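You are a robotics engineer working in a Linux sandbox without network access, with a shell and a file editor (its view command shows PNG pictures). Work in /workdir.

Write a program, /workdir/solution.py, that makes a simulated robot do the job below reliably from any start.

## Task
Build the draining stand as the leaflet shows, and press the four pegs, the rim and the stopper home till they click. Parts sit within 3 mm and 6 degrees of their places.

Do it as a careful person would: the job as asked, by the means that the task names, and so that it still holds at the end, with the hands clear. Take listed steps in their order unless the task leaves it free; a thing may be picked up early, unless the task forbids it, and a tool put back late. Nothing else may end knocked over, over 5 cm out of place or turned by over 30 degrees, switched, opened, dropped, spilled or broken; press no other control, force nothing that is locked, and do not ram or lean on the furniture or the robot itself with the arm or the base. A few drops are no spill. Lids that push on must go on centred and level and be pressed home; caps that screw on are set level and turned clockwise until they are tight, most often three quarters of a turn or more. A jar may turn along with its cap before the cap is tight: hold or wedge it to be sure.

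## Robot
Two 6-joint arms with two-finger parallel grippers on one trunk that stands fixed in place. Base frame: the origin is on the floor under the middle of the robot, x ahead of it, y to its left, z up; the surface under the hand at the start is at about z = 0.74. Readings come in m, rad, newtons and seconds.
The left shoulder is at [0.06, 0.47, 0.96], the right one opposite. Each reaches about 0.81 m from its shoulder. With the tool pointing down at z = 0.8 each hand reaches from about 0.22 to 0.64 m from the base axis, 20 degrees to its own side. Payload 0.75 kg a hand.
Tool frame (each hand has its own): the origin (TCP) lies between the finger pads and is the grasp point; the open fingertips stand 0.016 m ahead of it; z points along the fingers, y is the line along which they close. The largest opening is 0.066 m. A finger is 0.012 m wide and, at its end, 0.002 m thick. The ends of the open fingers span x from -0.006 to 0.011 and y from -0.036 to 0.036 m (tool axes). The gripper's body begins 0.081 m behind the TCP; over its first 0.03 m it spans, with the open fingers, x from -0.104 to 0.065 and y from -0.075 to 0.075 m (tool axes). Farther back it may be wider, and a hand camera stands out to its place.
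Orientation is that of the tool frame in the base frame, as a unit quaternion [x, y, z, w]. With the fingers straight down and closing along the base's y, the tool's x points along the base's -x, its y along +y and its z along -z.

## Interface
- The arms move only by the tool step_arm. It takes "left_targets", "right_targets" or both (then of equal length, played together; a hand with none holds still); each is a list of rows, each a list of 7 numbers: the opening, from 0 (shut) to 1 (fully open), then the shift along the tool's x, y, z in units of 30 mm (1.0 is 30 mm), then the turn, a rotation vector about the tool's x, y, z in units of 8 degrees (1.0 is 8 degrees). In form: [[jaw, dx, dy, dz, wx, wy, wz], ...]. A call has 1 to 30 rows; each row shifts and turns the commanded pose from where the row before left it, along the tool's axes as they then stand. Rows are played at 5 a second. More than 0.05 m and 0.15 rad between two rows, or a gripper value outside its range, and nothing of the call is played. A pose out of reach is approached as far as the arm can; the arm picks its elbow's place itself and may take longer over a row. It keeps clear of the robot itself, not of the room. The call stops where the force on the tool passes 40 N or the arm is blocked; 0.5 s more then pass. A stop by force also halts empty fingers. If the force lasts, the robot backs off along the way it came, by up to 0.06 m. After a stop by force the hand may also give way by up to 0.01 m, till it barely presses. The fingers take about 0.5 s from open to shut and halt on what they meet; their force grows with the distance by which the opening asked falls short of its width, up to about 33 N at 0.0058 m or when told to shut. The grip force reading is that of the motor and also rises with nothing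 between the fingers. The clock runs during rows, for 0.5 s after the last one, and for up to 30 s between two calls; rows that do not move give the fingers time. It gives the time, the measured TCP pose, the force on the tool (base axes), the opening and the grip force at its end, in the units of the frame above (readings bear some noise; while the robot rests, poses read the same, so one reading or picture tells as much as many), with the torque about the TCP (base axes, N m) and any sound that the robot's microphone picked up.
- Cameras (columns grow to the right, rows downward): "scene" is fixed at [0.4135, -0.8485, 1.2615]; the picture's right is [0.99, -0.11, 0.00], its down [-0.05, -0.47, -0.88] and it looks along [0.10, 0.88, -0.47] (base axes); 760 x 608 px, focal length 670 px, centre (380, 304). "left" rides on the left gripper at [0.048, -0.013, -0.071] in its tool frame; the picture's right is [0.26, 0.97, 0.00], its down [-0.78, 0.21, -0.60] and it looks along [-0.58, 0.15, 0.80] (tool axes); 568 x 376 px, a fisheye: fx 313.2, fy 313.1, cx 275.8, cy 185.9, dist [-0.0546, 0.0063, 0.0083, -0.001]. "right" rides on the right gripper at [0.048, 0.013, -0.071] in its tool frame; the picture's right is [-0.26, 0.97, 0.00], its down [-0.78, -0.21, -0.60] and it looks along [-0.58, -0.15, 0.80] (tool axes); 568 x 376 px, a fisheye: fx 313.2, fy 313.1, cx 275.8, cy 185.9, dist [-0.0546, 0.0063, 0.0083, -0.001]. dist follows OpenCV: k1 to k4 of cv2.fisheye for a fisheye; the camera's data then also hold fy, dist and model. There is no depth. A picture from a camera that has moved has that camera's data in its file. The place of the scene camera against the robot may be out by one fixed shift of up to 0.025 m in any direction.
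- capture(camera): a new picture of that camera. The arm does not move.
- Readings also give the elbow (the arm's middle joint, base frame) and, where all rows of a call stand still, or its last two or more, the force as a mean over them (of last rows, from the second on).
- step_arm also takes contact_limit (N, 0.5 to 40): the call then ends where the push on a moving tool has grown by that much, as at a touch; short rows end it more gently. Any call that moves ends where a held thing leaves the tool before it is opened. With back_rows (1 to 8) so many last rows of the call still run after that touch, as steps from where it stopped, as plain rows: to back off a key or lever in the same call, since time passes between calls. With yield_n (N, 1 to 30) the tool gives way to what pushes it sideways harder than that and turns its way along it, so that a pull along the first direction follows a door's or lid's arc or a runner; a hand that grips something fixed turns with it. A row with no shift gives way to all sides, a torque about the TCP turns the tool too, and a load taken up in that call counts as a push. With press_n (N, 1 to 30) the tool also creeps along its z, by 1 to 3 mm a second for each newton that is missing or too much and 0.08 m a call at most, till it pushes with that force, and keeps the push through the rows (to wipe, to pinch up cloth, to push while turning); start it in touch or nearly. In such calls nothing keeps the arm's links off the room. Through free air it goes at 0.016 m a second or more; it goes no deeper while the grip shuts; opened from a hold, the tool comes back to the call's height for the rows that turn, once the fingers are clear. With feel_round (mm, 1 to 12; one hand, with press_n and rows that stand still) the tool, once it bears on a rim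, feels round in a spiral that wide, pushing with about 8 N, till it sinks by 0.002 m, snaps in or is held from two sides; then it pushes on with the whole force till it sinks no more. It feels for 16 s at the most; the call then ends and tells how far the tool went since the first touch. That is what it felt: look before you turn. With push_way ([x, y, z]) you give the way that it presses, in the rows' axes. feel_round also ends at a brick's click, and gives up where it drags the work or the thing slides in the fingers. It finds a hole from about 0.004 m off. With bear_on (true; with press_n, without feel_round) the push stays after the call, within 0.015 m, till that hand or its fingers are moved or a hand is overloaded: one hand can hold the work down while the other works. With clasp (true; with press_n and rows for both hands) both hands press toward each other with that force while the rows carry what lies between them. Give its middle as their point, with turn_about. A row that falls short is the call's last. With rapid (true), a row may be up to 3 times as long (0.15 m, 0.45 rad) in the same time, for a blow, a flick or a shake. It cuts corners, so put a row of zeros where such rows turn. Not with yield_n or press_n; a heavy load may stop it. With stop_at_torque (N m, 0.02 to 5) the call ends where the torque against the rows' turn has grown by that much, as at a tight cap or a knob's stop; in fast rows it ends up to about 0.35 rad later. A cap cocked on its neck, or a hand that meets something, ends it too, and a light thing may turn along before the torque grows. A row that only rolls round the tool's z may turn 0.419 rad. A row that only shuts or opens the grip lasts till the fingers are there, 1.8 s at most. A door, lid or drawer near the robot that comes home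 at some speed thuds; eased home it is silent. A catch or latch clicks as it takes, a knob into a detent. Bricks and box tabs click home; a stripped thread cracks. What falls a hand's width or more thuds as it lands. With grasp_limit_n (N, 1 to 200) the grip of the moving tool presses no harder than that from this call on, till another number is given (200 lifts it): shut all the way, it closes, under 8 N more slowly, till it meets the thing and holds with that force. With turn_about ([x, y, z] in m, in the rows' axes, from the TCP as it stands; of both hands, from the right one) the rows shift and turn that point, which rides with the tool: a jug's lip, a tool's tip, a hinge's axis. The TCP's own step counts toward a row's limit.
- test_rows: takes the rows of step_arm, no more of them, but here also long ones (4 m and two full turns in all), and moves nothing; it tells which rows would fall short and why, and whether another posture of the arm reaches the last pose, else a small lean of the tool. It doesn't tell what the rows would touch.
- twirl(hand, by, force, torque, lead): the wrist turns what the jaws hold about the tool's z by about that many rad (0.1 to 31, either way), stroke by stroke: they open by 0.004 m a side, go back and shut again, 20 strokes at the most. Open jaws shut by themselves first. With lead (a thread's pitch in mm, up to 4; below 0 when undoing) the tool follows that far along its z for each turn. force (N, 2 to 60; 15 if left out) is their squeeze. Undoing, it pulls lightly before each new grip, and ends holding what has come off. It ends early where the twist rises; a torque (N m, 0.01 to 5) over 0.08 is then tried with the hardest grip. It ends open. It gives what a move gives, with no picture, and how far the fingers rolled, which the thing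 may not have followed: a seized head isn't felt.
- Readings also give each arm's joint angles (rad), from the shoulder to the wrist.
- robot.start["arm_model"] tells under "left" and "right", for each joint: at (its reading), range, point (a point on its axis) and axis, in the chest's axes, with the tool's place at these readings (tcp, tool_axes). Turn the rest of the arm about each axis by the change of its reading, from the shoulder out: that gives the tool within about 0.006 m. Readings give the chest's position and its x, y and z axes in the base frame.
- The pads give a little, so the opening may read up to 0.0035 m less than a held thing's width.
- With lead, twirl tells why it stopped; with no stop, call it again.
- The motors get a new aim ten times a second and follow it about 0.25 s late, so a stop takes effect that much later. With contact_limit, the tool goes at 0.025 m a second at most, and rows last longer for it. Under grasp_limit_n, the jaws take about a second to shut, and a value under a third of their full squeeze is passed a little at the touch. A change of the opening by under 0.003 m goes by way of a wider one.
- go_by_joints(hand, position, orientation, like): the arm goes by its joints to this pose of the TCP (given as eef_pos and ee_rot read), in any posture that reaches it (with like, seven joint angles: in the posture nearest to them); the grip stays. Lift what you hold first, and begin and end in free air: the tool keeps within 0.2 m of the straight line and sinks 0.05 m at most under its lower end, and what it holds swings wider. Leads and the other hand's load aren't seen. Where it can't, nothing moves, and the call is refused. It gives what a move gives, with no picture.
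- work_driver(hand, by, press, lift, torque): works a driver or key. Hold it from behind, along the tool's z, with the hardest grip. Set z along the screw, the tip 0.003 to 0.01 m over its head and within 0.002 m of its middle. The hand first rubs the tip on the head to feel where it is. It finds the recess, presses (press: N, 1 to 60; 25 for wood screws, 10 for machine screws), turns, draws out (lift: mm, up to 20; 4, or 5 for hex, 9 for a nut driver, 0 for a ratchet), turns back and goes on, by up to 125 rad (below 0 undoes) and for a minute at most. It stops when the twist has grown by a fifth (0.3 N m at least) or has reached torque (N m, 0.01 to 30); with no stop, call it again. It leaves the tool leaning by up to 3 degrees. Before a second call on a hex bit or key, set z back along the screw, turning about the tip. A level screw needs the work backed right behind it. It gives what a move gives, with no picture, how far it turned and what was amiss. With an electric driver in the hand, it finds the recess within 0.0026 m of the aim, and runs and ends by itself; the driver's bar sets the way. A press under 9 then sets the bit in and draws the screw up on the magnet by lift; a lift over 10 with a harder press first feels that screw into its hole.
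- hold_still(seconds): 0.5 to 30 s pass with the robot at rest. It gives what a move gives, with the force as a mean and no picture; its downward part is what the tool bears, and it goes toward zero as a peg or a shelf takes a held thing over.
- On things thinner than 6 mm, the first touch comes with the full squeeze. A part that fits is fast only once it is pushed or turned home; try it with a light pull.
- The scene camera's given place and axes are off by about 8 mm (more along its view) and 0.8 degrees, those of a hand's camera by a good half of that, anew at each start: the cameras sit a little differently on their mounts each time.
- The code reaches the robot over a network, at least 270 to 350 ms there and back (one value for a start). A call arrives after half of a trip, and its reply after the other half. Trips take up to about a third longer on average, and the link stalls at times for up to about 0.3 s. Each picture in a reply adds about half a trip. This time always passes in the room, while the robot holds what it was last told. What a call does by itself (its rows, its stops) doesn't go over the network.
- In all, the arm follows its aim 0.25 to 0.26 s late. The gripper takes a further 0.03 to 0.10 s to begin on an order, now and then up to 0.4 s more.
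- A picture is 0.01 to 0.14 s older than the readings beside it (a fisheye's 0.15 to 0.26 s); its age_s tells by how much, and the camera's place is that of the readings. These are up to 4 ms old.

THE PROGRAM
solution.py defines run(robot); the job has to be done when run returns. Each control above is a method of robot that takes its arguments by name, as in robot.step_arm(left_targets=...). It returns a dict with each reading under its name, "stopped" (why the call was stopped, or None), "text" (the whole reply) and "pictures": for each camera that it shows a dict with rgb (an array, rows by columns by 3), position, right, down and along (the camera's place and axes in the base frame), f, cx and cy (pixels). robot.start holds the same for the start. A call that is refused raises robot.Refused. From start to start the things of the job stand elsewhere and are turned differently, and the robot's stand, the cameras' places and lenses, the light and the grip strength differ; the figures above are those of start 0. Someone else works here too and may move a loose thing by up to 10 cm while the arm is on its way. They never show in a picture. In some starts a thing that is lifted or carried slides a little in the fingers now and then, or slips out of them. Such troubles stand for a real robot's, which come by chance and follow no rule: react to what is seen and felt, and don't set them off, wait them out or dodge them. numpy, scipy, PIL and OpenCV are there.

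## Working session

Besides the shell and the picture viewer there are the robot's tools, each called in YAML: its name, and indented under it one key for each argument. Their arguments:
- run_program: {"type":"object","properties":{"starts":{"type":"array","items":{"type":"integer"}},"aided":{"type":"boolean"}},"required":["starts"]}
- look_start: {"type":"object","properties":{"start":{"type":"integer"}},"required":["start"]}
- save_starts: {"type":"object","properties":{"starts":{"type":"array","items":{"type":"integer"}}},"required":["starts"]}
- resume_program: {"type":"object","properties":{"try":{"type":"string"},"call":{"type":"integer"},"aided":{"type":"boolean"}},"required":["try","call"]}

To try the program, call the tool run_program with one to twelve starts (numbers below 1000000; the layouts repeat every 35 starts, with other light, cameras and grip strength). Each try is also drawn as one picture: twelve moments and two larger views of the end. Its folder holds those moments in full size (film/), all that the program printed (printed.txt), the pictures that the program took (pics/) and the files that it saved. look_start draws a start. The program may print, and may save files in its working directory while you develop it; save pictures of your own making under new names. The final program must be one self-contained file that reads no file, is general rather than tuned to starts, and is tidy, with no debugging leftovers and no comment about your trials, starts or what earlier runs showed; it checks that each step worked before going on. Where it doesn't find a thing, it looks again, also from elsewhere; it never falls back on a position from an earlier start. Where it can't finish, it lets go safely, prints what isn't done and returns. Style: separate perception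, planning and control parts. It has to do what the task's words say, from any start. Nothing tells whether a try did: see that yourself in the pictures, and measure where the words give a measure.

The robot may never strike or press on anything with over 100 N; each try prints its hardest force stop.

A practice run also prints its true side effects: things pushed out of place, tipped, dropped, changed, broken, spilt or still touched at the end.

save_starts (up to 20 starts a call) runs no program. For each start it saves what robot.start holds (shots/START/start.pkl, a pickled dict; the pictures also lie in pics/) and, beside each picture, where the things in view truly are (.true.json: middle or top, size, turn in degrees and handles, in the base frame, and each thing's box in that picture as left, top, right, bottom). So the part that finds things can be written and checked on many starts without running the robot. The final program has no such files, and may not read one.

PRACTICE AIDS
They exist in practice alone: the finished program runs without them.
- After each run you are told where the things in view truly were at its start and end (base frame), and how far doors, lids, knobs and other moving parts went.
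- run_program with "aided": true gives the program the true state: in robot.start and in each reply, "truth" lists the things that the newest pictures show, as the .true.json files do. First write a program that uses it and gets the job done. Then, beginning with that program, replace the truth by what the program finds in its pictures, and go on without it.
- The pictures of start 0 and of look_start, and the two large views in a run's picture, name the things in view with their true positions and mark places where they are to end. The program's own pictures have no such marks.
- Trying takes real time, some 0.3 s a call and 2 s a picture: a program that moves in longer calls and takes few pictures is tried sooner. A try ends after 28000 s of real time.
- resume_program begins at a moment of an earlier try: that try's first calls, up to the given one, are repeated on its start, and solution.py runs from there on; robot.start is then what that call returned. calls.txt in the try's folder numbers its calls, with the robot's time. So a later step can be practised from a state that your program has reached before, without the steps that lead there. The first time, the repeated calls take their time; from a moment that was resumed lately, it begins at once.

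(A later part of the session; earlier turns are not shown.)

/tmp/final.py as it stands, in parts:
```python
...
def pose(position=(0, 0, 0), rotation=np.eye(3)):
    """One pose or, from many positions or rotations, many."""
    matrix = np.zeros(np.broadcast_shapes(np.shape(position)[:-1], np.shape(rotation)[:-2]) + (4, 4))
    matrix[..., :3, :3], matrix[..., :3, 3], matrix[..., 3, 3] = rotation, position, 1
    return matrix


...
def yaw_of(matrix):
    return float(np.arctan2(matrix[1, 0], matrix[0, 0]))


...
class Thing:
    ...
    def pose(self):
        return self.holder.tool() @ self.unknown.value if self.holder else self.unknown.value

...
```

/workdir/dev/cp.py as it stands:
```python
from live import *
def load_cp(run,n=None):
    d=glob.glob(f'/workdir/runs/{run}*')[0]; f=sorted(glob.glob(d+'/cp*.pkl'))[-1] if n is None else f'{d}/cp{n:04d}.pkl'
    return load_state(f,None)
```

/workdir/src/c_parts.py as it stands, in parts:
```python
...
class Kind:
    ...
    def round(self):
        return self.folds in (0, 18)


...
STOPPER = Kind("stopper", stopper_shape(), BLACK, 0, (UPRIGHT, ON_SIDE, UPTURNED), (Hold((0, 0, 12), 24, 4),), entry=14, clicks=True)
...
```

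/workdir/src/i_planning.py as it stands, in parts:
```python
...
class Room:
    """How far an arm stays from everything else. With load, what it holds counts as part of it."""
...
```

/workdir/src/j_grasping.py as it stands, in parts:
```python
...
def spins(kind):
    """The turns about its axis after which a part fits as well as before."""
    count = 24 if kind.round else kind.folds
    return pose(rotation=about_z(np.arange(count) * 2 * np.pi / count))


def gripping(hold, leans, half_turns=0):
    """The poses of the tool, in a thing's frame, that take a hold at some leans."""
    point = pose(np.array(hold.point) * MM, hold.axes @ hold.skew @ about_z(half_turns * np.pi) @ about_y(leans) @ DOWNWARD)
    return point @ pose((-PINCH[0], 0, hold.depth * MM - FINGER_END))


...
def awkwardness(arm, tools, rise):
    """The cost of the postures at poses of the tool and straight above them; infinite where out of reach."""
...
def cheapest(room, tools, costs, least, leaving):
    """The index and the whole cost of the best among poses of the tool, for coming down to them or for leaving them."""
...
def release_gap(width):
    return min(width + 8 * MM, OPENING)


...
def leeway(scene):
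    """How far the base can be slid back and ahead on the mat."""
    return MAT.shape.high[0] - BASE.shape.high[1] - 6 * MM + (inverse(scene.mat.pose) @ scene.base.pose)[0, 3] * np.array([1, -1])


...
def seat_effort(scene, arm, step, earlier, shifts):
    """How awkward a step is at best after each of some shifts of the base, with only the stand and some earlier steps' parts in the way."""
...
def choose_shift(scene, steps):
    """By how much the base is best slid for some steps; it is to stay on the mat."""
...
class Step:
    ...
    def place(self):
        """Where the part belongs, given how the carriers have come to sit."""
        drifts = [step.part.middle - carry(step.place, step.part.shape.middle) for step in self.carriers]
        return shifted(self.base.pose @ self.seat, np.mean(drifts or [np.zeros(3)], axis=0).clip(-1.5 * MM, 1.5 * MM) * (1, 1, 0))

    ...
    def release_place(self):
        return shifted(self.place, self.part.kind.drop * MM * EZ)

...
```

```bash
cd /workdir; cat src/j_grasping.py
```

```text
from i_planning import *  # DEV
# ======================================================================================
# Planning, part 3: how to grip a thing so that it can be both picked up and put in its place.
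# ======================================================================================

DOWNWARD = turn(EY * np.pi)
HOVER = 45 * MM
LEANS = np.r_[np.arange(-170, 181, 10), -45, 45, -135, 135] * DEG


@dataclass
class Grasp:
    """A pose of the tool in a thing's frame, and the opening with which the fingers come to it."""
    arm: Arm
    hold: Hold
    tool: np.ndarray
    gap: float
    cost: float = 0.0

    @property
    def width(self):
        return self.hold.width * MM


def spins(kind):
    """The turns about its axis after which a part fits as well as before."""
    count = 24 if kind.round else kind.folds
    return pose(rotation=about_z(np.arange(count) * 2 * np.pi / count))


def gripping(hold, leans, half_turns=0):
    """The poses of the tool, in a thing's frame, that take a hold at some leans."""
    point = pose(np.array(hold.point) * MM, hold.axes @ hold.skew @ about_z(half_turns * np.pi) @ about_y(leans) @ DOWNWARD)
    return point @ pose((-PINCH[0], 0, hold.depth * MM - FINGER_END))


def openings(hold):
    return [min((hold.width + spare) * MM, OPENING) for spare in (17, 9)]


def awkwardness(arm, tools, rise):
    """The cost of the postures at poses of the tool and straight above them; infinite where out of reach."""
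    low, high = arm.solve(tools), arm.solve(shifted(tools, rise * EZ))
    fine = within_limits(arm, low) & within_limits(arm, high) & (tools[..., 2, 2] < -0.15) & (np.abs(tools[..., 2, 1]) < 0.85) \
        & (np.abs(high - low).max(axis=-1) < 0.7)
    lean = np.arccos(np.clip(-tools[..., 2, 2], -1, 1))
    return np.where(fine, strain(arm, np.nan_to_num(low)) + 0.3 * strain(arm, np.nan_to_num(high)) + 0.8 * lean ** 2, np.inf)


def misgivings(scene, tools):
    """The cost of gripping again about where and how a grip has failed."""
    return sum(1.5 * (np.linalg.norm(tools[..., :3, 3] - failed[:3, 3], axis=-1) < 12 * MM)
               * (np.minimum(np.abs(tools[..., :3, 1] @ failed[:3, 1]), tools[..., :3, 2] @ failed[:3, 2]) > np.cos(25 * DEG))
               for failed in scene.failed_grips)


def ways_out(tools):
    """The ways on which open fingers can leave a thing: straight up, or back along themselves."""
    return np.broadcast_to(EZ, tools[..., :3, 2].shape), -tools[..., :3, 2]


def gaps_along(room, tools, ways, shares):
    """The clearances at some shares of the way from each of some poses of the tool to where it hovers."""
    postures = room.arm.solve(shifted(tools[:, None], HOVER * ways[:, None] * np.array(shares)[:, None])).reshape(-1, 6)
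    return np.where(np.isnan(postures).any(axis=1), -FAR, room.clearance(np.nan_to_num(postures))).reshape(len(tools), -1)


def way_out(room):
    """The way on which an empty hand leaves where it is: up, unless it would catch on something there."""
    tools = room.arm.tool()[None]
    up, back = (gaps_along(room, tools, ways, np.linspace(0.1, 1, 10)).min() for ways in ways_out(tools))
    return ways_out(tools)[int(up < min(back, 2 * MM) - 1.5 * MM)][0]


def tightness(room, tools, ways, least):
    """The cost of having little room at poses of the tool and on some ways from them; infinite with less than the least."""
    gaps = gaps_along(room, tools, ways, (0, 0.3, 1))
    fine = gaps.min(axis=1) > least
    if fine.any():
        fine[fine] = gaps_along(room, tools[fine], ways[fine], (0.15, 0.47, 0.65, 0.82)).min(axis=1) > least
    return np.where(fine, 0.5 * ramp(-gaps[:, 0], -4 * MM, 0) + 0.5 * ramp(-gaps[:, 1], -5 * MM, 0), np.inf)


def cheapest(room, tools, costs, least, leaving):
    """The index and the whole cost of the best among poses of the tool, for coming down to them or for leaving them."""
    best = (None, np.inf)
    order = np.argsort(costs)[:np.isfinite(costs).sum()]
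    for batch in np.array_split(order, len(order) // 4 + 1):
        if not len(batch) or costs[batch[0]] > best[1] - 0.3:
            break
        up, back = ways_out(tools[batch])
        total = costs[batch] + tightness(room, tools[batch], up, least)
        if leaving and np.isinf(total).all():
            total = costs[batch] + tightness(room, tools[batch], back, least) + 0.3
        if total.min() < best[1]:
            best = (batch[np.argmin(total)], total.min())
    return best


def shuts_freely(scene, arm, thing, tools, hold):
    """At which poses of the tool the fingertips meet nothing but a thing as they shut on a hold of it."""
    room, gaps = Room(scene, arm, ignore=(thing,), alone=True), np.linspace(hold.width * MM, openings(hold)[0], 4)
    room.points = np.vstack([points[points[:, 2] > 5 * MM] for points, _ in (gripper_points(arm, gap) for gap in gaps[:-1])])
    room.radii = np.zeros(len(room.points))
    return room.around(tools).min(axis=1) > -1.5 * MM


def release_gap(width):
    return min(width + 8 * MM, OPENING)


def choose_grasp(scene, arm, thing, places, source, holds, beat, margin):
    """The best grasp of a thing, at its pose or at source, with which it can be put at one of some places; None if there is none."""
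    kind, source, families = thing.kind, thing.pose if source is None else source, []
    holds = holds or kind.holds + kind.fallen_holds * bool(source[2, 2] < 0.95)
    for hold, half_turns in itertools.product(holds, range(2 if kind is BASE else 1)):
        tools = spins(kind) @ gripping(hold, LEANS, half_turns)[:, None]
        picks = source @ tools
        pick_costs = awkwardness(arm, picks, HOVER) + misgivings(scene, picks)
        able = hold.cost + pick_costs.min(axis=1) < beat
        if able.any():
            puts = (places[:, None] @ tools[able, None]).reshape(able.sum(), -1, 4, 4) if len(places) else picks[able]
            put_costs = awkwardness(arm, puts, HOVER + kind.entry * MM) if len(places) else np.zeros(puts.shape[:2])
            families += [(hold.cost + costs[0].min() + costs[1].min(), hold, *poses, costs) for poses, costs in
                         zip(zip(picks[able], puts), zip(pick_costs[able], put_costs))]
    best, rooms = None, {}

    def room(gap, putting):
        if (gap, putting) not in rooms:
            rooms[gap, putting] = Room(scene, arm, gap, scene.stand() if putting and kind is BASE else (thing,), alone=True)
            rooms[gap, putting].obstacles += [(thing.shape, place) for place in (places if putting else [source])]
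        return rooms[gap, putting]

    for least, hold, picks, puts, costs in sorted(families, key=lambda family: family[0]):
        if least >= (best.cost - 0.4 if best else beat):
            break
        reached = np.flatnonzero(np.isfinite(costs[0]))
        costs[0][reached[~shuts_freely(scene, arm, thing, picks[reached], hold)]] = np.inf
        put_cost = cheapest(room(release_gap(hold.width * MM), True), puts, costs[1], margin, True)[1] if len(places) else 0
        for narrow, gap in enumerate(openings(hold) if np.isfinite(put_cost) else ()):
            k, pick_cost = cheapest(room(gap, False), picks, costs[0], margin, False)
            cost = hold.cost + pick_cost + put_cost + 0.3 * narrow
            if cost < (best.cost if best else beat):
                best = Grasp(arm, hold, inverse(source) @ picks[k], gap, cost)
    return best


def choose_placing(scene, thing, place):
    """Of a place for a held thing and its like turns, the one that its arm can best put it at; None if there is none."""
    arm, kind = thing.holder, thing.kind
    options = place @ spins(kind)
    tools = options @ inverse(thing.unknown.value)
    costs = awkwardness(arm, tools, 35 * MM) + 0.05 * np.nan_to_num(np.abs(arm.solve(tools) - arm.joints).max(axis=1))
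    room = Room(scene, arm, release_gap(arm.gap), load=False, alone=True)
    if (thing.shape.distance(carry(inverse(thing.unknown.value), room.points)) - room.radii).min() > -1.5 * MM:
        room.obstacles.append((thing.shape, place))
    k, _ = cheapest(room, tools, costs, -1.5 * MM, True)
    return None if k is None else options[k]


def choose_landing(scene, thing, places):
    """The first of some places on the table at which a held thing can be let go, and how far above it; (None, 0) if there is none."""
    for place, drop in ((place, drop * MM) for place in places for drop in (0, 4, 8, 13)):
        chosen = choose_placing(scene, thing, shifted(place, drop * EZ))
        if chosen is not None:
            return shifted(chosen, -drop * EZ), drop
    return None, 0


def best_grasp(scene, thing, places, source=None, holds=None, beat=np.inf, margin=0.8 * MM):
    """The best grasp of a thing with either of the free arms."""
    best, at = None, (thing.pose if source is None else source)[:3, 3]
    for arm in sorted(scene.free_arms(), key=lambda each: norm(each.chain.shoulder - at)):
        best = choose_grasp(scene, arm, thing, places, source, holds, best.cost - 0.3 if best else beat, margin) or best
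    return best


def any_grasp(scene, thing):
    """A grasp that gets a thing out of a tight spot, if need be askew and with the fingers brushing what lies beside it."""
    kind, holds = thing.kind, thing.kind.holds + thing.kind.fallen_holds
    holds += tuple(replace(hold, cost=hold.cost + abs(angle) / 20, skew=about(angle * DEG)) for hold in holds
                   for about in [about_x] * (kind is not HOOP) + [about_z] * (not kind.round) for angle in (-18, 18, -32, 32))
    return best_grasp(scene, thing, (), holds=holds) or best_grasp(scene, thing, (), holds=holds, margin=-2 * MM)


# ======================================================================================
# Planning, part 4: where the base should stand for a step, and where things can be put aside.
# ======================================================================================


ELBOW_ROOM = Shape([], [Tube(0, 110, -50, 100)])        # kept free round a thing that is to be picked up


def gap_between(shape, place, bodies):
    """The distance of a thing from the nearest of some others."""
    points, gaps = carry(place, shape.skin[::2]), [1.0]
    for other, other_place in bodies:
        if norm(carry(other_place, other.middle) - carry(place, shape.middle)) < other.size + shape.size + 0.06:
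            gaps.append(other.distance(carry(inverse(other_place), points)).min())
    return min(gaps)


def lanes(scene, shift):
    """The room that the base sweeps on its way, ahead or back and then sideways, as obstacles."""
    block = carry(scene.base.pose, corners(*BASE.shape.high[:2] / MM, 0, 100) * MM)
    stops = [block, block + shift * EX, block + shift]
    return [(Shape([], [Hull(np.vstack(leg))]), np.eye(4)) for leg in zip(stops, stops[1:])]


def in_the_way(scene, shift):
    """The things that the base would run into."""
    swept, standing = lanes(scene, shift), lanes(scene, 0 * shift)
    return [thing for thing in scene.known(scene.mat, *scene.stand()) if not (thing.holder or thing.rests_on)
            and (gap := gap_between(thing.shape, thing.pose, swept)) < 5 * MM
            and gap < gap_between(thing.shape, thing.pose, standing) - 1 * MM]


def haul_grasp(scene, shift):
    """The best grasp of a wall of the base that lies across its way; pulling is better than pushing."""
    place = scene.base.pose
    facing = [unit(place[:3, :3] @ np.multiply(hold.point, (1, 1, 0))) @ unit(shift) for hold in WALL_HOLDS]
    holds = [replace(hold, cost=0.5 * (1 - way)) for hold, way in zip(WALL_HOLDS, facing) if abs(way) > 0.7]
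    return best_grasp(scene, scene.base, shifted(place, shift)[None], holds=holds)


def legs_of(shift):
    return [leg for leg in (shift * EX, shift * EY) if norm(leg)]


def can_haul(scene, shift):
    done = np.zeros(3)
    with scene.without(in_the_way(scene, shift)):
        for leg in legs_of(shift):
            with scene.base_shifted(done):
                if haul_grasp(scene, leg) is None:
                    return False
            done = done + leg
    return True


def leeway(scene):
    """How far the base can be slid back and ahead on the mat."""
    return MAT.shape.high[0] - BASE.shape.high[1] - 6 * MM + (inverse(scene.mat.pose) @ scene.base.pose)[0, 3] * np.array([1, -1])


def shift_away_from(scene, thing):
    """The least shift of the base after which a hand can get at a thing that lies beside it; zero if there is none."""
    shifts = [way * axis for axis, room in zip((-EX, EX, EY, -EY), (*leeway(scene), np.inf, np.inf))
              for way in {min(room, 0.04), min(room, 0.1)} if way > 0.02]
    inside = np.all(np.abs(carry(inverse(scene.base.pose), thing.middle)[:2]) < BASE.shape.high[:2])
    for shift in () if inside else sorted(shifts, key=norm):
        if not {thing, *scene.holders} & set(in_the_way(scene, shift)) and can_haul(scene, shift):
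            with scene.base_shifted(shift):
                if best_grasp(scene, thing, (), beat=4):
                    return shift
    return np.zeros(3)


def seat_effort(scene, arm, step, earlier, shifts):
    """How awkward a step is at best after each of some shifts of the base, with only the stand and some earlier steps' parts in the way."""
    kind, efforts = step.part.kind, [np.full(len(shifts), 6.0)]
    turned = step.release_place @ spins(kind)[::2 if kind.round else 1, None]
    for hold in kind.holds:
        room = Room(scene, arm, release_gap(hold.width * MM), load=False, alone=True)
        room.obstacles = [(thing.shape, thing.pose) for thing in scene.stand()] + [(other.part.shape, other.place) for other in earlier]
        tools = (turned @ gripping(hold, LEANS[np.abs(LEANS) < 1.1])).reshape(-1, 4, 4)
        tools = shifted(tools[room.around(tools).min(axis=1) > 0], shifts[:, None])
        efforts.append(hold.cost + awkwardness(arm, tools, HOVER + kind.entry * MM).min(axis=1, initial=np.inf))
    return np.min(efforts, axis=0)


def choose_shift(scene, steps):
    """By how much the base is best slid for some steps; it is to stay on the mat."""
    slack = leeway(scene)[0]
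    backs = [0.0] + [way for way in (0.5 * slack, slack) if way > 0.025] if slack > -0.015 else [slack]
    sideways = [0.0] + [side * way for way in (0.03, 0.045, 0.07, 0.1, 0.13) for side in (1, -1)]
    shifts = np.array([(-x, y, 0) for x in backs for y in sideways])
    efforts = np.array([np.min([seat_effort(scene, arm, step, steps[:number], shifts) for arm in near_arms(scene, step.part)], axis=0)
                        for number, step in enumerate(steps)]) ** 2
    costs = efforts.max(axis=0) + 0.5 * efforts.mean(axis=0) + 0.8 * np.count_nonzero(shifts, axis=1)
    costs += [sum(np.inf if thing in scene.holders else 0.5 for thing in in_the_way(scene, shift)) for shift in shifts]
    return next((shifts[k] for k in np.argsort(costs) if np.isfinite(costs[k]) and can_haul(scene, shifts[k])), np.zeros(3))


def free_spots(scene, thing, rotations, keep_out, users):
    """Poses in which a thing would rest flat and clear of all else; first those that are handy for some arms that may use it."""
    shape, mat = thing.shape, scene.mat.pose
    bodies = scene.bodies(thing, scene.mat) + scene.surroundings() + lanes(scene, np.zeros(3))
    bringers, options = near_arms(scene, thing), []
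    for x, y in itertools.product(np.arange(-0.14, 0.25, 0.025), np.arange(-0.5, 0.53, 0.025)):
        at = carry(mat, (x, y, 0))
        stretch = [max(min(norm((at - arm.chain.shoulder)[:2]) for arm in arms) - 0.48, 0) for arms in (bringers, users)]
        options.append((np.dot((3, 2), stretch) + 0.6 * norm(at - thing.middle) + 0.6 * norm(at - scene.base.middle), at))
    for _, at in sorted(options, key=lambda option: option[0]):
        if min(other.distance(carry(inverse(place), at[None] + 10 * MM * EZ))[0] for other, place in bodies) < 30 * MM:
            continue
        for rotation in rotations:
            place = resting(shape, rotation, at[0], at[1], scene.level(at))
            outline = carry(place, corners(*(shape.high - shape.middle)[:2] / MM + 6, 0, shape.high[2] / MM) * MM)
            around = (outline[:, None] + corners(20, 20, 0, 0) * MM * (scene.level(at) < MAT_TOP)).reshape(-1, 3)
            on_table = carry(inverse(mat), outline)[:, 0].min() > -MAT.shape.high[0] - 5 * MM
            if on_table and np.ptp(scene.level(around)) == 0 and gap_between(shape, place, bodies) > 24 * MM \
                    and gap_between(shape, place, keep_out) > 15 * MM:
                yield place


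def staging_ways(thing):
    """The ways up in which a thing may be let go, none less upright than it is, each with the way up in which it then rests."""
    kind, upright = thing.kind, thing.pose[2, 2]
    ways = [(rest, rest) for number, rest in enumerate(kind.rests) if number == 0 or rest[2, 2] > upright - 0.3]
    return ways + [(about_x(kind.topples), UPRIGHT)] * bool(kind.topples and upright < 0.5)


def plan_staging(scene, thing, seat, keep_out=(), straight_on=False):
    """The cost, a grasp and a free spot for putting a thing aside; going straight on to its seat, it costs both moves."""
    kind, users = thing.kind, arms_near(scene, seat[:3, 3], 0.06)
    best, least = (np.inf, None, None), best_grasp(scene, thing, ())
    for number, (way, rest) in enumerate(staging_ways(thing) if least else ()):
        yaws = [0] if kind.round and abs(way[2, 2]) > 0.9 else np.arange(0, 180 if way[2, 2] > 0.9 else 360, 30) * DEG
        spots = free_spots(scene, thing, about_z(np.array(yaws)) @ way, keep_out, users)
        for tried, place in enumerate(itertools.islice(spots, 0, 750, 5)):
            if best[0] < least.cost + 0.3 or (best[1] and tried >= 30):
                break
            level, reach = scene.level(place[:3, 3]), min(norm(place[:3, 3] - arm.chain.shoulder) for arm in users)
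            cost = 0.2 * number + 0.4 * (level < MAT_TOP) + 3 * max(reach - 0.6, 0)
            first = best_grasp(scene, thing, place[None], beat=best[0] - cost - 0.2)
            if first and straight_on:
                landed = resting(kind.shape, place[:3, :3] @ way.T @ rest, *carry(place, kind.shape.middle)[:2], level)
                second = best_grasp(scene, thing, seat[None], landed, beat=best[0] - cost - first.cost)
                cost += second.cost if second else np.inf
            if first and cost + first.cost < best[0]:
                best = (cost + first.cost, first, place)
    return best


def entangled(scene, thing):
    """Whether a loose thing lies on the base or against something else."""
    return not thing.rests_on and gap_between(thing.shape, thing.pose, scene.bodies(thing, scene.mat) + lanes(scene, np.zeros(3))) < 4 * MM


def crowding(scene, thing):
    """The fewest of its nearest neighbours without which a thing could be picked up."""
    loose = [other for other in scene.known(thing, scene.mat, *scene.holders, *scene.stand()) if not other.holder]
    nearest = sorted(loose, key=lambda other: norm(other.middle - thing.middle))[:4]
    for group in (group for count in range(5) for group in itertools.combinations(nearest, count)):
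        with scene.without(group):
            if best_grasp(scene, thing, (), beat=3):
                return group
    return ()


# ======================================================================================
# Planning, part 5: the steps of the leaflet.
# ======================================================================================


def feet_of(kind, place):
    """The points on which a part stands at a pose."""
    return carry(place, np.array(kind.feet) * MM)


@dataclass(eq=False)
class Step:
    """A part and its seat on the base. The parts of the carriers form that seat."""
    base: Thing
    part: Thing
    seat: np.ndarray
    carriers: tuple = ()
    clicked: bool = False
    presses: int = 0            # how often the part has been pushed with all the force that is used

    @property
    def done(self):
        return self.part.rests_on is self.base

    @property
    def place(self):
        """Where the part belongs, given how the carriers have come to sit."""
        drifts = [step.part.middle - carry(step.place, step.part.shape.middle) for step in self.carriers]
        return shifted(self.base.pose @ self.seat, np.mean(drifts or [np.zeros(3)], axis=0).clip(-1.5 * MM, 1.5 * MM) * (1, 1, 0))

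    @property
    def release_place(self):
        return shifted(self.place, self.part.kind.drop * MM * EZ)

    def errors(self, place=None):
        """How far the part's feet are beside their places, how far the higher one is above its place, and how much it leans."""
        kind, place = self.part.kind, self.part.pose if place is None else place
        feet, homes = feet_of(kind, place), feet_of(kind, self.place)
        offsets = min(feet - homes, feet - homes[::-1], key=norm)
        return np.linalg.norm(offsets[:, :2], axis=1).max(), offsets[:, 2].max(), angle_between(place[:3, 2], EZ)

    @property
    def height(self):
        return self.errors()[1]

    @property
    def engaged(self):
        """Whether the part has passed the mouth of its seat."""
        beside, above, lean = self.errors()
        return beside < 5 * MM and above < (self.part.kind.entry - 4) * MM and lean < 8 * DEG

    @property
    def home(self):
        return self.home_at(self.part.pose)

    def home_at(self, place):
        beside, above, lean = self.errors(place)
        return beside < 2.8 * MM and abs(above) < 2.8 * MM and lean < 5 * DEG

    @property
    def fast(self):
        """Whether a part that clicks has done so, or has stood several hard pushes without."""
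        return self.clicked or not self.part.kind.clicks or self.presses >= 3

    def tool(self, turned, height):
        """The tool's pose that holds the part some millimetres above its seat, turned as it is in a given pose."""
        kind = self.part.kind
        shift = feet_of(kind, self.place).mean(axis=0) - feet_of(kind, turned).mean(axis=0) + height * MM * EZ
        return shifted(turned, shift) @ inverse(self.part.unknown.value)

    def nearest_place(self):
        """Of the like poses in which the part is home, the one nearest to its present pose."""
        kind, now = self.part.kind, self.part.pose
        if kind.round:
            return pose(self.place[:3, 3], turn_between(now[:3, 2], EZ) @ now[:3, :3])
        return min(self.place @ spins(kind), key=lambda option: norm(difference(option, now)[3:]))


def shows_home(scene, view, step):
    """Whether a view shows a step's part clearly, and at home."""
    fit = scene.fit(view, step.part, step.part.doubts()[0])
    return convincing(fit) and fit.agreement > 0.65 and step.home_at(fit.pose)


def arms_near(scene, point, margin):
    """The arm that is nearest to a point, and the other one too if it is about as near."""
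    reach = {arm: norm(arm.chain.shoulder - point) for arm in scene.arms}
    return [arm for arm in sorted(reach, key=reach.get) if reach[arm] < min(reach.values()) + margin]


def near_arms(scene, thing):
    """The arm that holds a thing, or else those that are near it."""
    return [thing.holder] if thing.holder else arms_near(scene, thing.middle, 0.15)


def gone_astray(scene, step, later):
    """Whether a step's part has fallen on the side of an arm for which a later seat would be even farther off."""
    shoulder = near_arms(scene, step.part)[0].chain.shoulder
    return step.part.toppled and norm(step.place[:3, 3] - shoulder) < norm(later.place[:3, 3] - shoulder)


def leaflet(scene):
    """The steps in the leaflet's order, in three stretches; for each stretch the base may stand elsewhere."""
    def steps(parts, seats, carriers=()):
        shoulder = near_arms(scene, parts[0])[0].chain.shoulder
        parts = sorted(parts, key=lambda part: (not part.found, norm(part.middle - scene.base.middle)))
        seats = sorted(seats, key=lambda place: -norm((scene.base.pose @ place)[:3, 3] - shoulder))
        return [Step(scene.base, part, place, carriers) for part, place in zip(parts, seats)]

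    rails, sleeve, bar = steps(scene.rails, RAIL_SEATS), steps([scene.sleeve], [SLEEVE_SEAT]), steps([scene.bar], [BAR_SEAT])
    return [rails + steps(scene.hoops, HOOP_SEATS, rails),
            steps([scene.grid], [GRID_SEAT]) + sleeve + steps([scene.rim], [RIM_SEAT], sleeve) + steps([scene.stopper], [STOPPER_SEAT]),
            bar + steps(scene.pegs, PEG_SEATS, bar)]
```

```bash
cd /workdir/dev; cat > t_274.py <<'E'
from cp import *
import numpy as np
B=load_cp('026_start274',253)
s=B.scene
print('base',s.base.pose[:3,3]*1e3,yaw_of(s.base.pose)/DEG)
for t in s.things: print(t.kind.name,t.found,(t.middle*1e3).round(0), t.rests_on and t.rests_on.kind.name)
st=B.stretches[1][-1]
print('seat',st.place[:3,3]*1e3, STOPPER.holds, STOPPER.entry, STOPPER.drop)
slack=leeway(s); print('leeway',slack)
shifts=np.array([(x,y,0) for x in (0,0.03,0.06) for y in (0,0.045,-0.045,0.1,-0.1)])
for arm in s.arms:
    print(arm.name, seat_effort(s,arm,st,[],shifts).round(2))
    for hold in STOPPER.holds:
        tools=(spins(STOPPER)@gripping(hold,LEANS)[:,None]).reshape(-1,4,4)
        puts=st.release_place@tools
        c=awkwardness(arm,puts,HOVER+STOPPER.entry*MM)
        room=Room(s,arm,release_gap(hold.width*MM),(st.part,),alone=True)
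        room.obstacles+=[(st.part.shape,st.release_place)]
        print(' hold',hold.point,np.isfinite(c).sum(),c.min(), cheapest(room,puts,c,0.8*MM,True), cheapest(room,puts,c,-1.5*MM,True))
print(choose_shift(s,[st]))
E
python t_274.py 2>&1 | cut -c1-250; sed -n 1,262p ../src/c_parts.py | grep -n -i -A12 "^STOPPER" | cut -c1-200
```

```text
base [545.34  -4.   752.3 ] 95.74730433175965
base True [545.  -4. 762.] None
mat True [485.  13. 746.] None
hoop holder True [557. 294. 763.] None
peg holder True [ 588. -266.  763.] None
peg bar True [444. 263. 761.] None
sleeve True [490.  95. 801.] base
rim True [491.  95. 846.] base
grid True [491.  95. 763.] base
stopper True [366. 109. 762.] None
rail True [611. 455. 748.] None
rail True [375. 337. 761.] None
hoop True [556. 204. 800.] hoop holder
hoop True [557. 240. 800.] hoop holder
hoop True [557. 276. 800.] hoop holder
hoop True [557. 312. 800.] hoop holder
hoop True [557. 348. 800.] hoop holder
hoop True [558. 384. 800.] hoop holder
peg True [ 589. -199.  805.] peg holder
peg True [ 588. -244.  806.] peg holder
peg True [ 588. -289.  806.] peg holder
peg True [ 588. -334.  806.] peg holder
seat [589.38 104.76 758.9 ] (Hold(point=(0, 0, 12), width=24, depth=4, cost=0.0, axes=array([[1., 0., 0.],
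       [0., 1., 0.],
       [0., 0., 1.]]), skew=array([[1., 0., 0.],
       [0., 1., 0.],
       [0., 0., 1.]])),) 14 0.0
leeway [ 0.11 -0.01]
left [0.62 0.39 1.05 0.2  6.   6.   0.93 6.   0.57 6.   6.   6.   6.   6.   6.  ]
 hold (0, 0, 12) 107 0.2190676790998985 (None, inf) (None, inf)
right [6. 6. 6. 6. 6. 6. 6. 6. 6. 6. 6. 6. 6. 6. 6.]
 hold (0, 0, 12) 0 inf (None, inf) (None, inf)
[-0.  0.  0.]
185:STOPPER = Kind("stopper", stopper_shape(), BLACK, 0, (UPRIGHT, ON_SIDE, UPTURNED), (Hold((0, 0, 12), 24, 4),), entry=14, clicks=True)
186-
187-CARRIERS = (BASE, HOOP_HOLDER, PEG_HOLDER)
188-
189-WALL_HOLDS = [Hold((x, y, 12.5), 4, 3.5, axes=about_z(facing)) for x, y, facing in
190-              ((0, -97.5, 0), (0, 97.5, 0), (-143, 0, np.pi / 2), (143, 0, np.pi / 2))]
191-
192-# In the mat's frame: the room that the leaflet on its easel may take up, the wall, the side table and the table's front edge.
193-EASEL = Shape([], [Block(150, 215, -12, 70, 365), Block(130, 215, -12, 290, 385)])
194-SURROUNDINGS = (EASEL, Shape([], [Block(900, 100, -12, 900, 0, 702)]), Shape([], [Block(500, 200, -12, 130, 350, -785)]))
195-TABLE_FRONT = -0.18
196-
197-# How the kit is laid out: roughly where the mat lies, the base and the holders on the mat, the hoops and pegs in their holders.
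--
216:STOPPER_SEAT = seat(*SPOUT, FLOOR)
217-BAR_SEAT = seat(ROW_X, BAR_Y, FLOOR)
218-PEG_SEATS = [seat(ROW_X + x, BAR_Y, FLOOR + 3.9) for x in BAR_HOLES]
219-
220-TABLE_TOP = 0.74
221-MAT_TOP = TABLE_TOP + 0.012
222-
223-OPENING = 0.066
224-FINGER_END = 15.6 * MM
225-PINCH = np.array([4, 0, 11]) * MM       # the middle of the fingertips' pads in the tool's frame
226-
227-
228-def corners(half_x, half_y, low, high, x=0, y=0):
```

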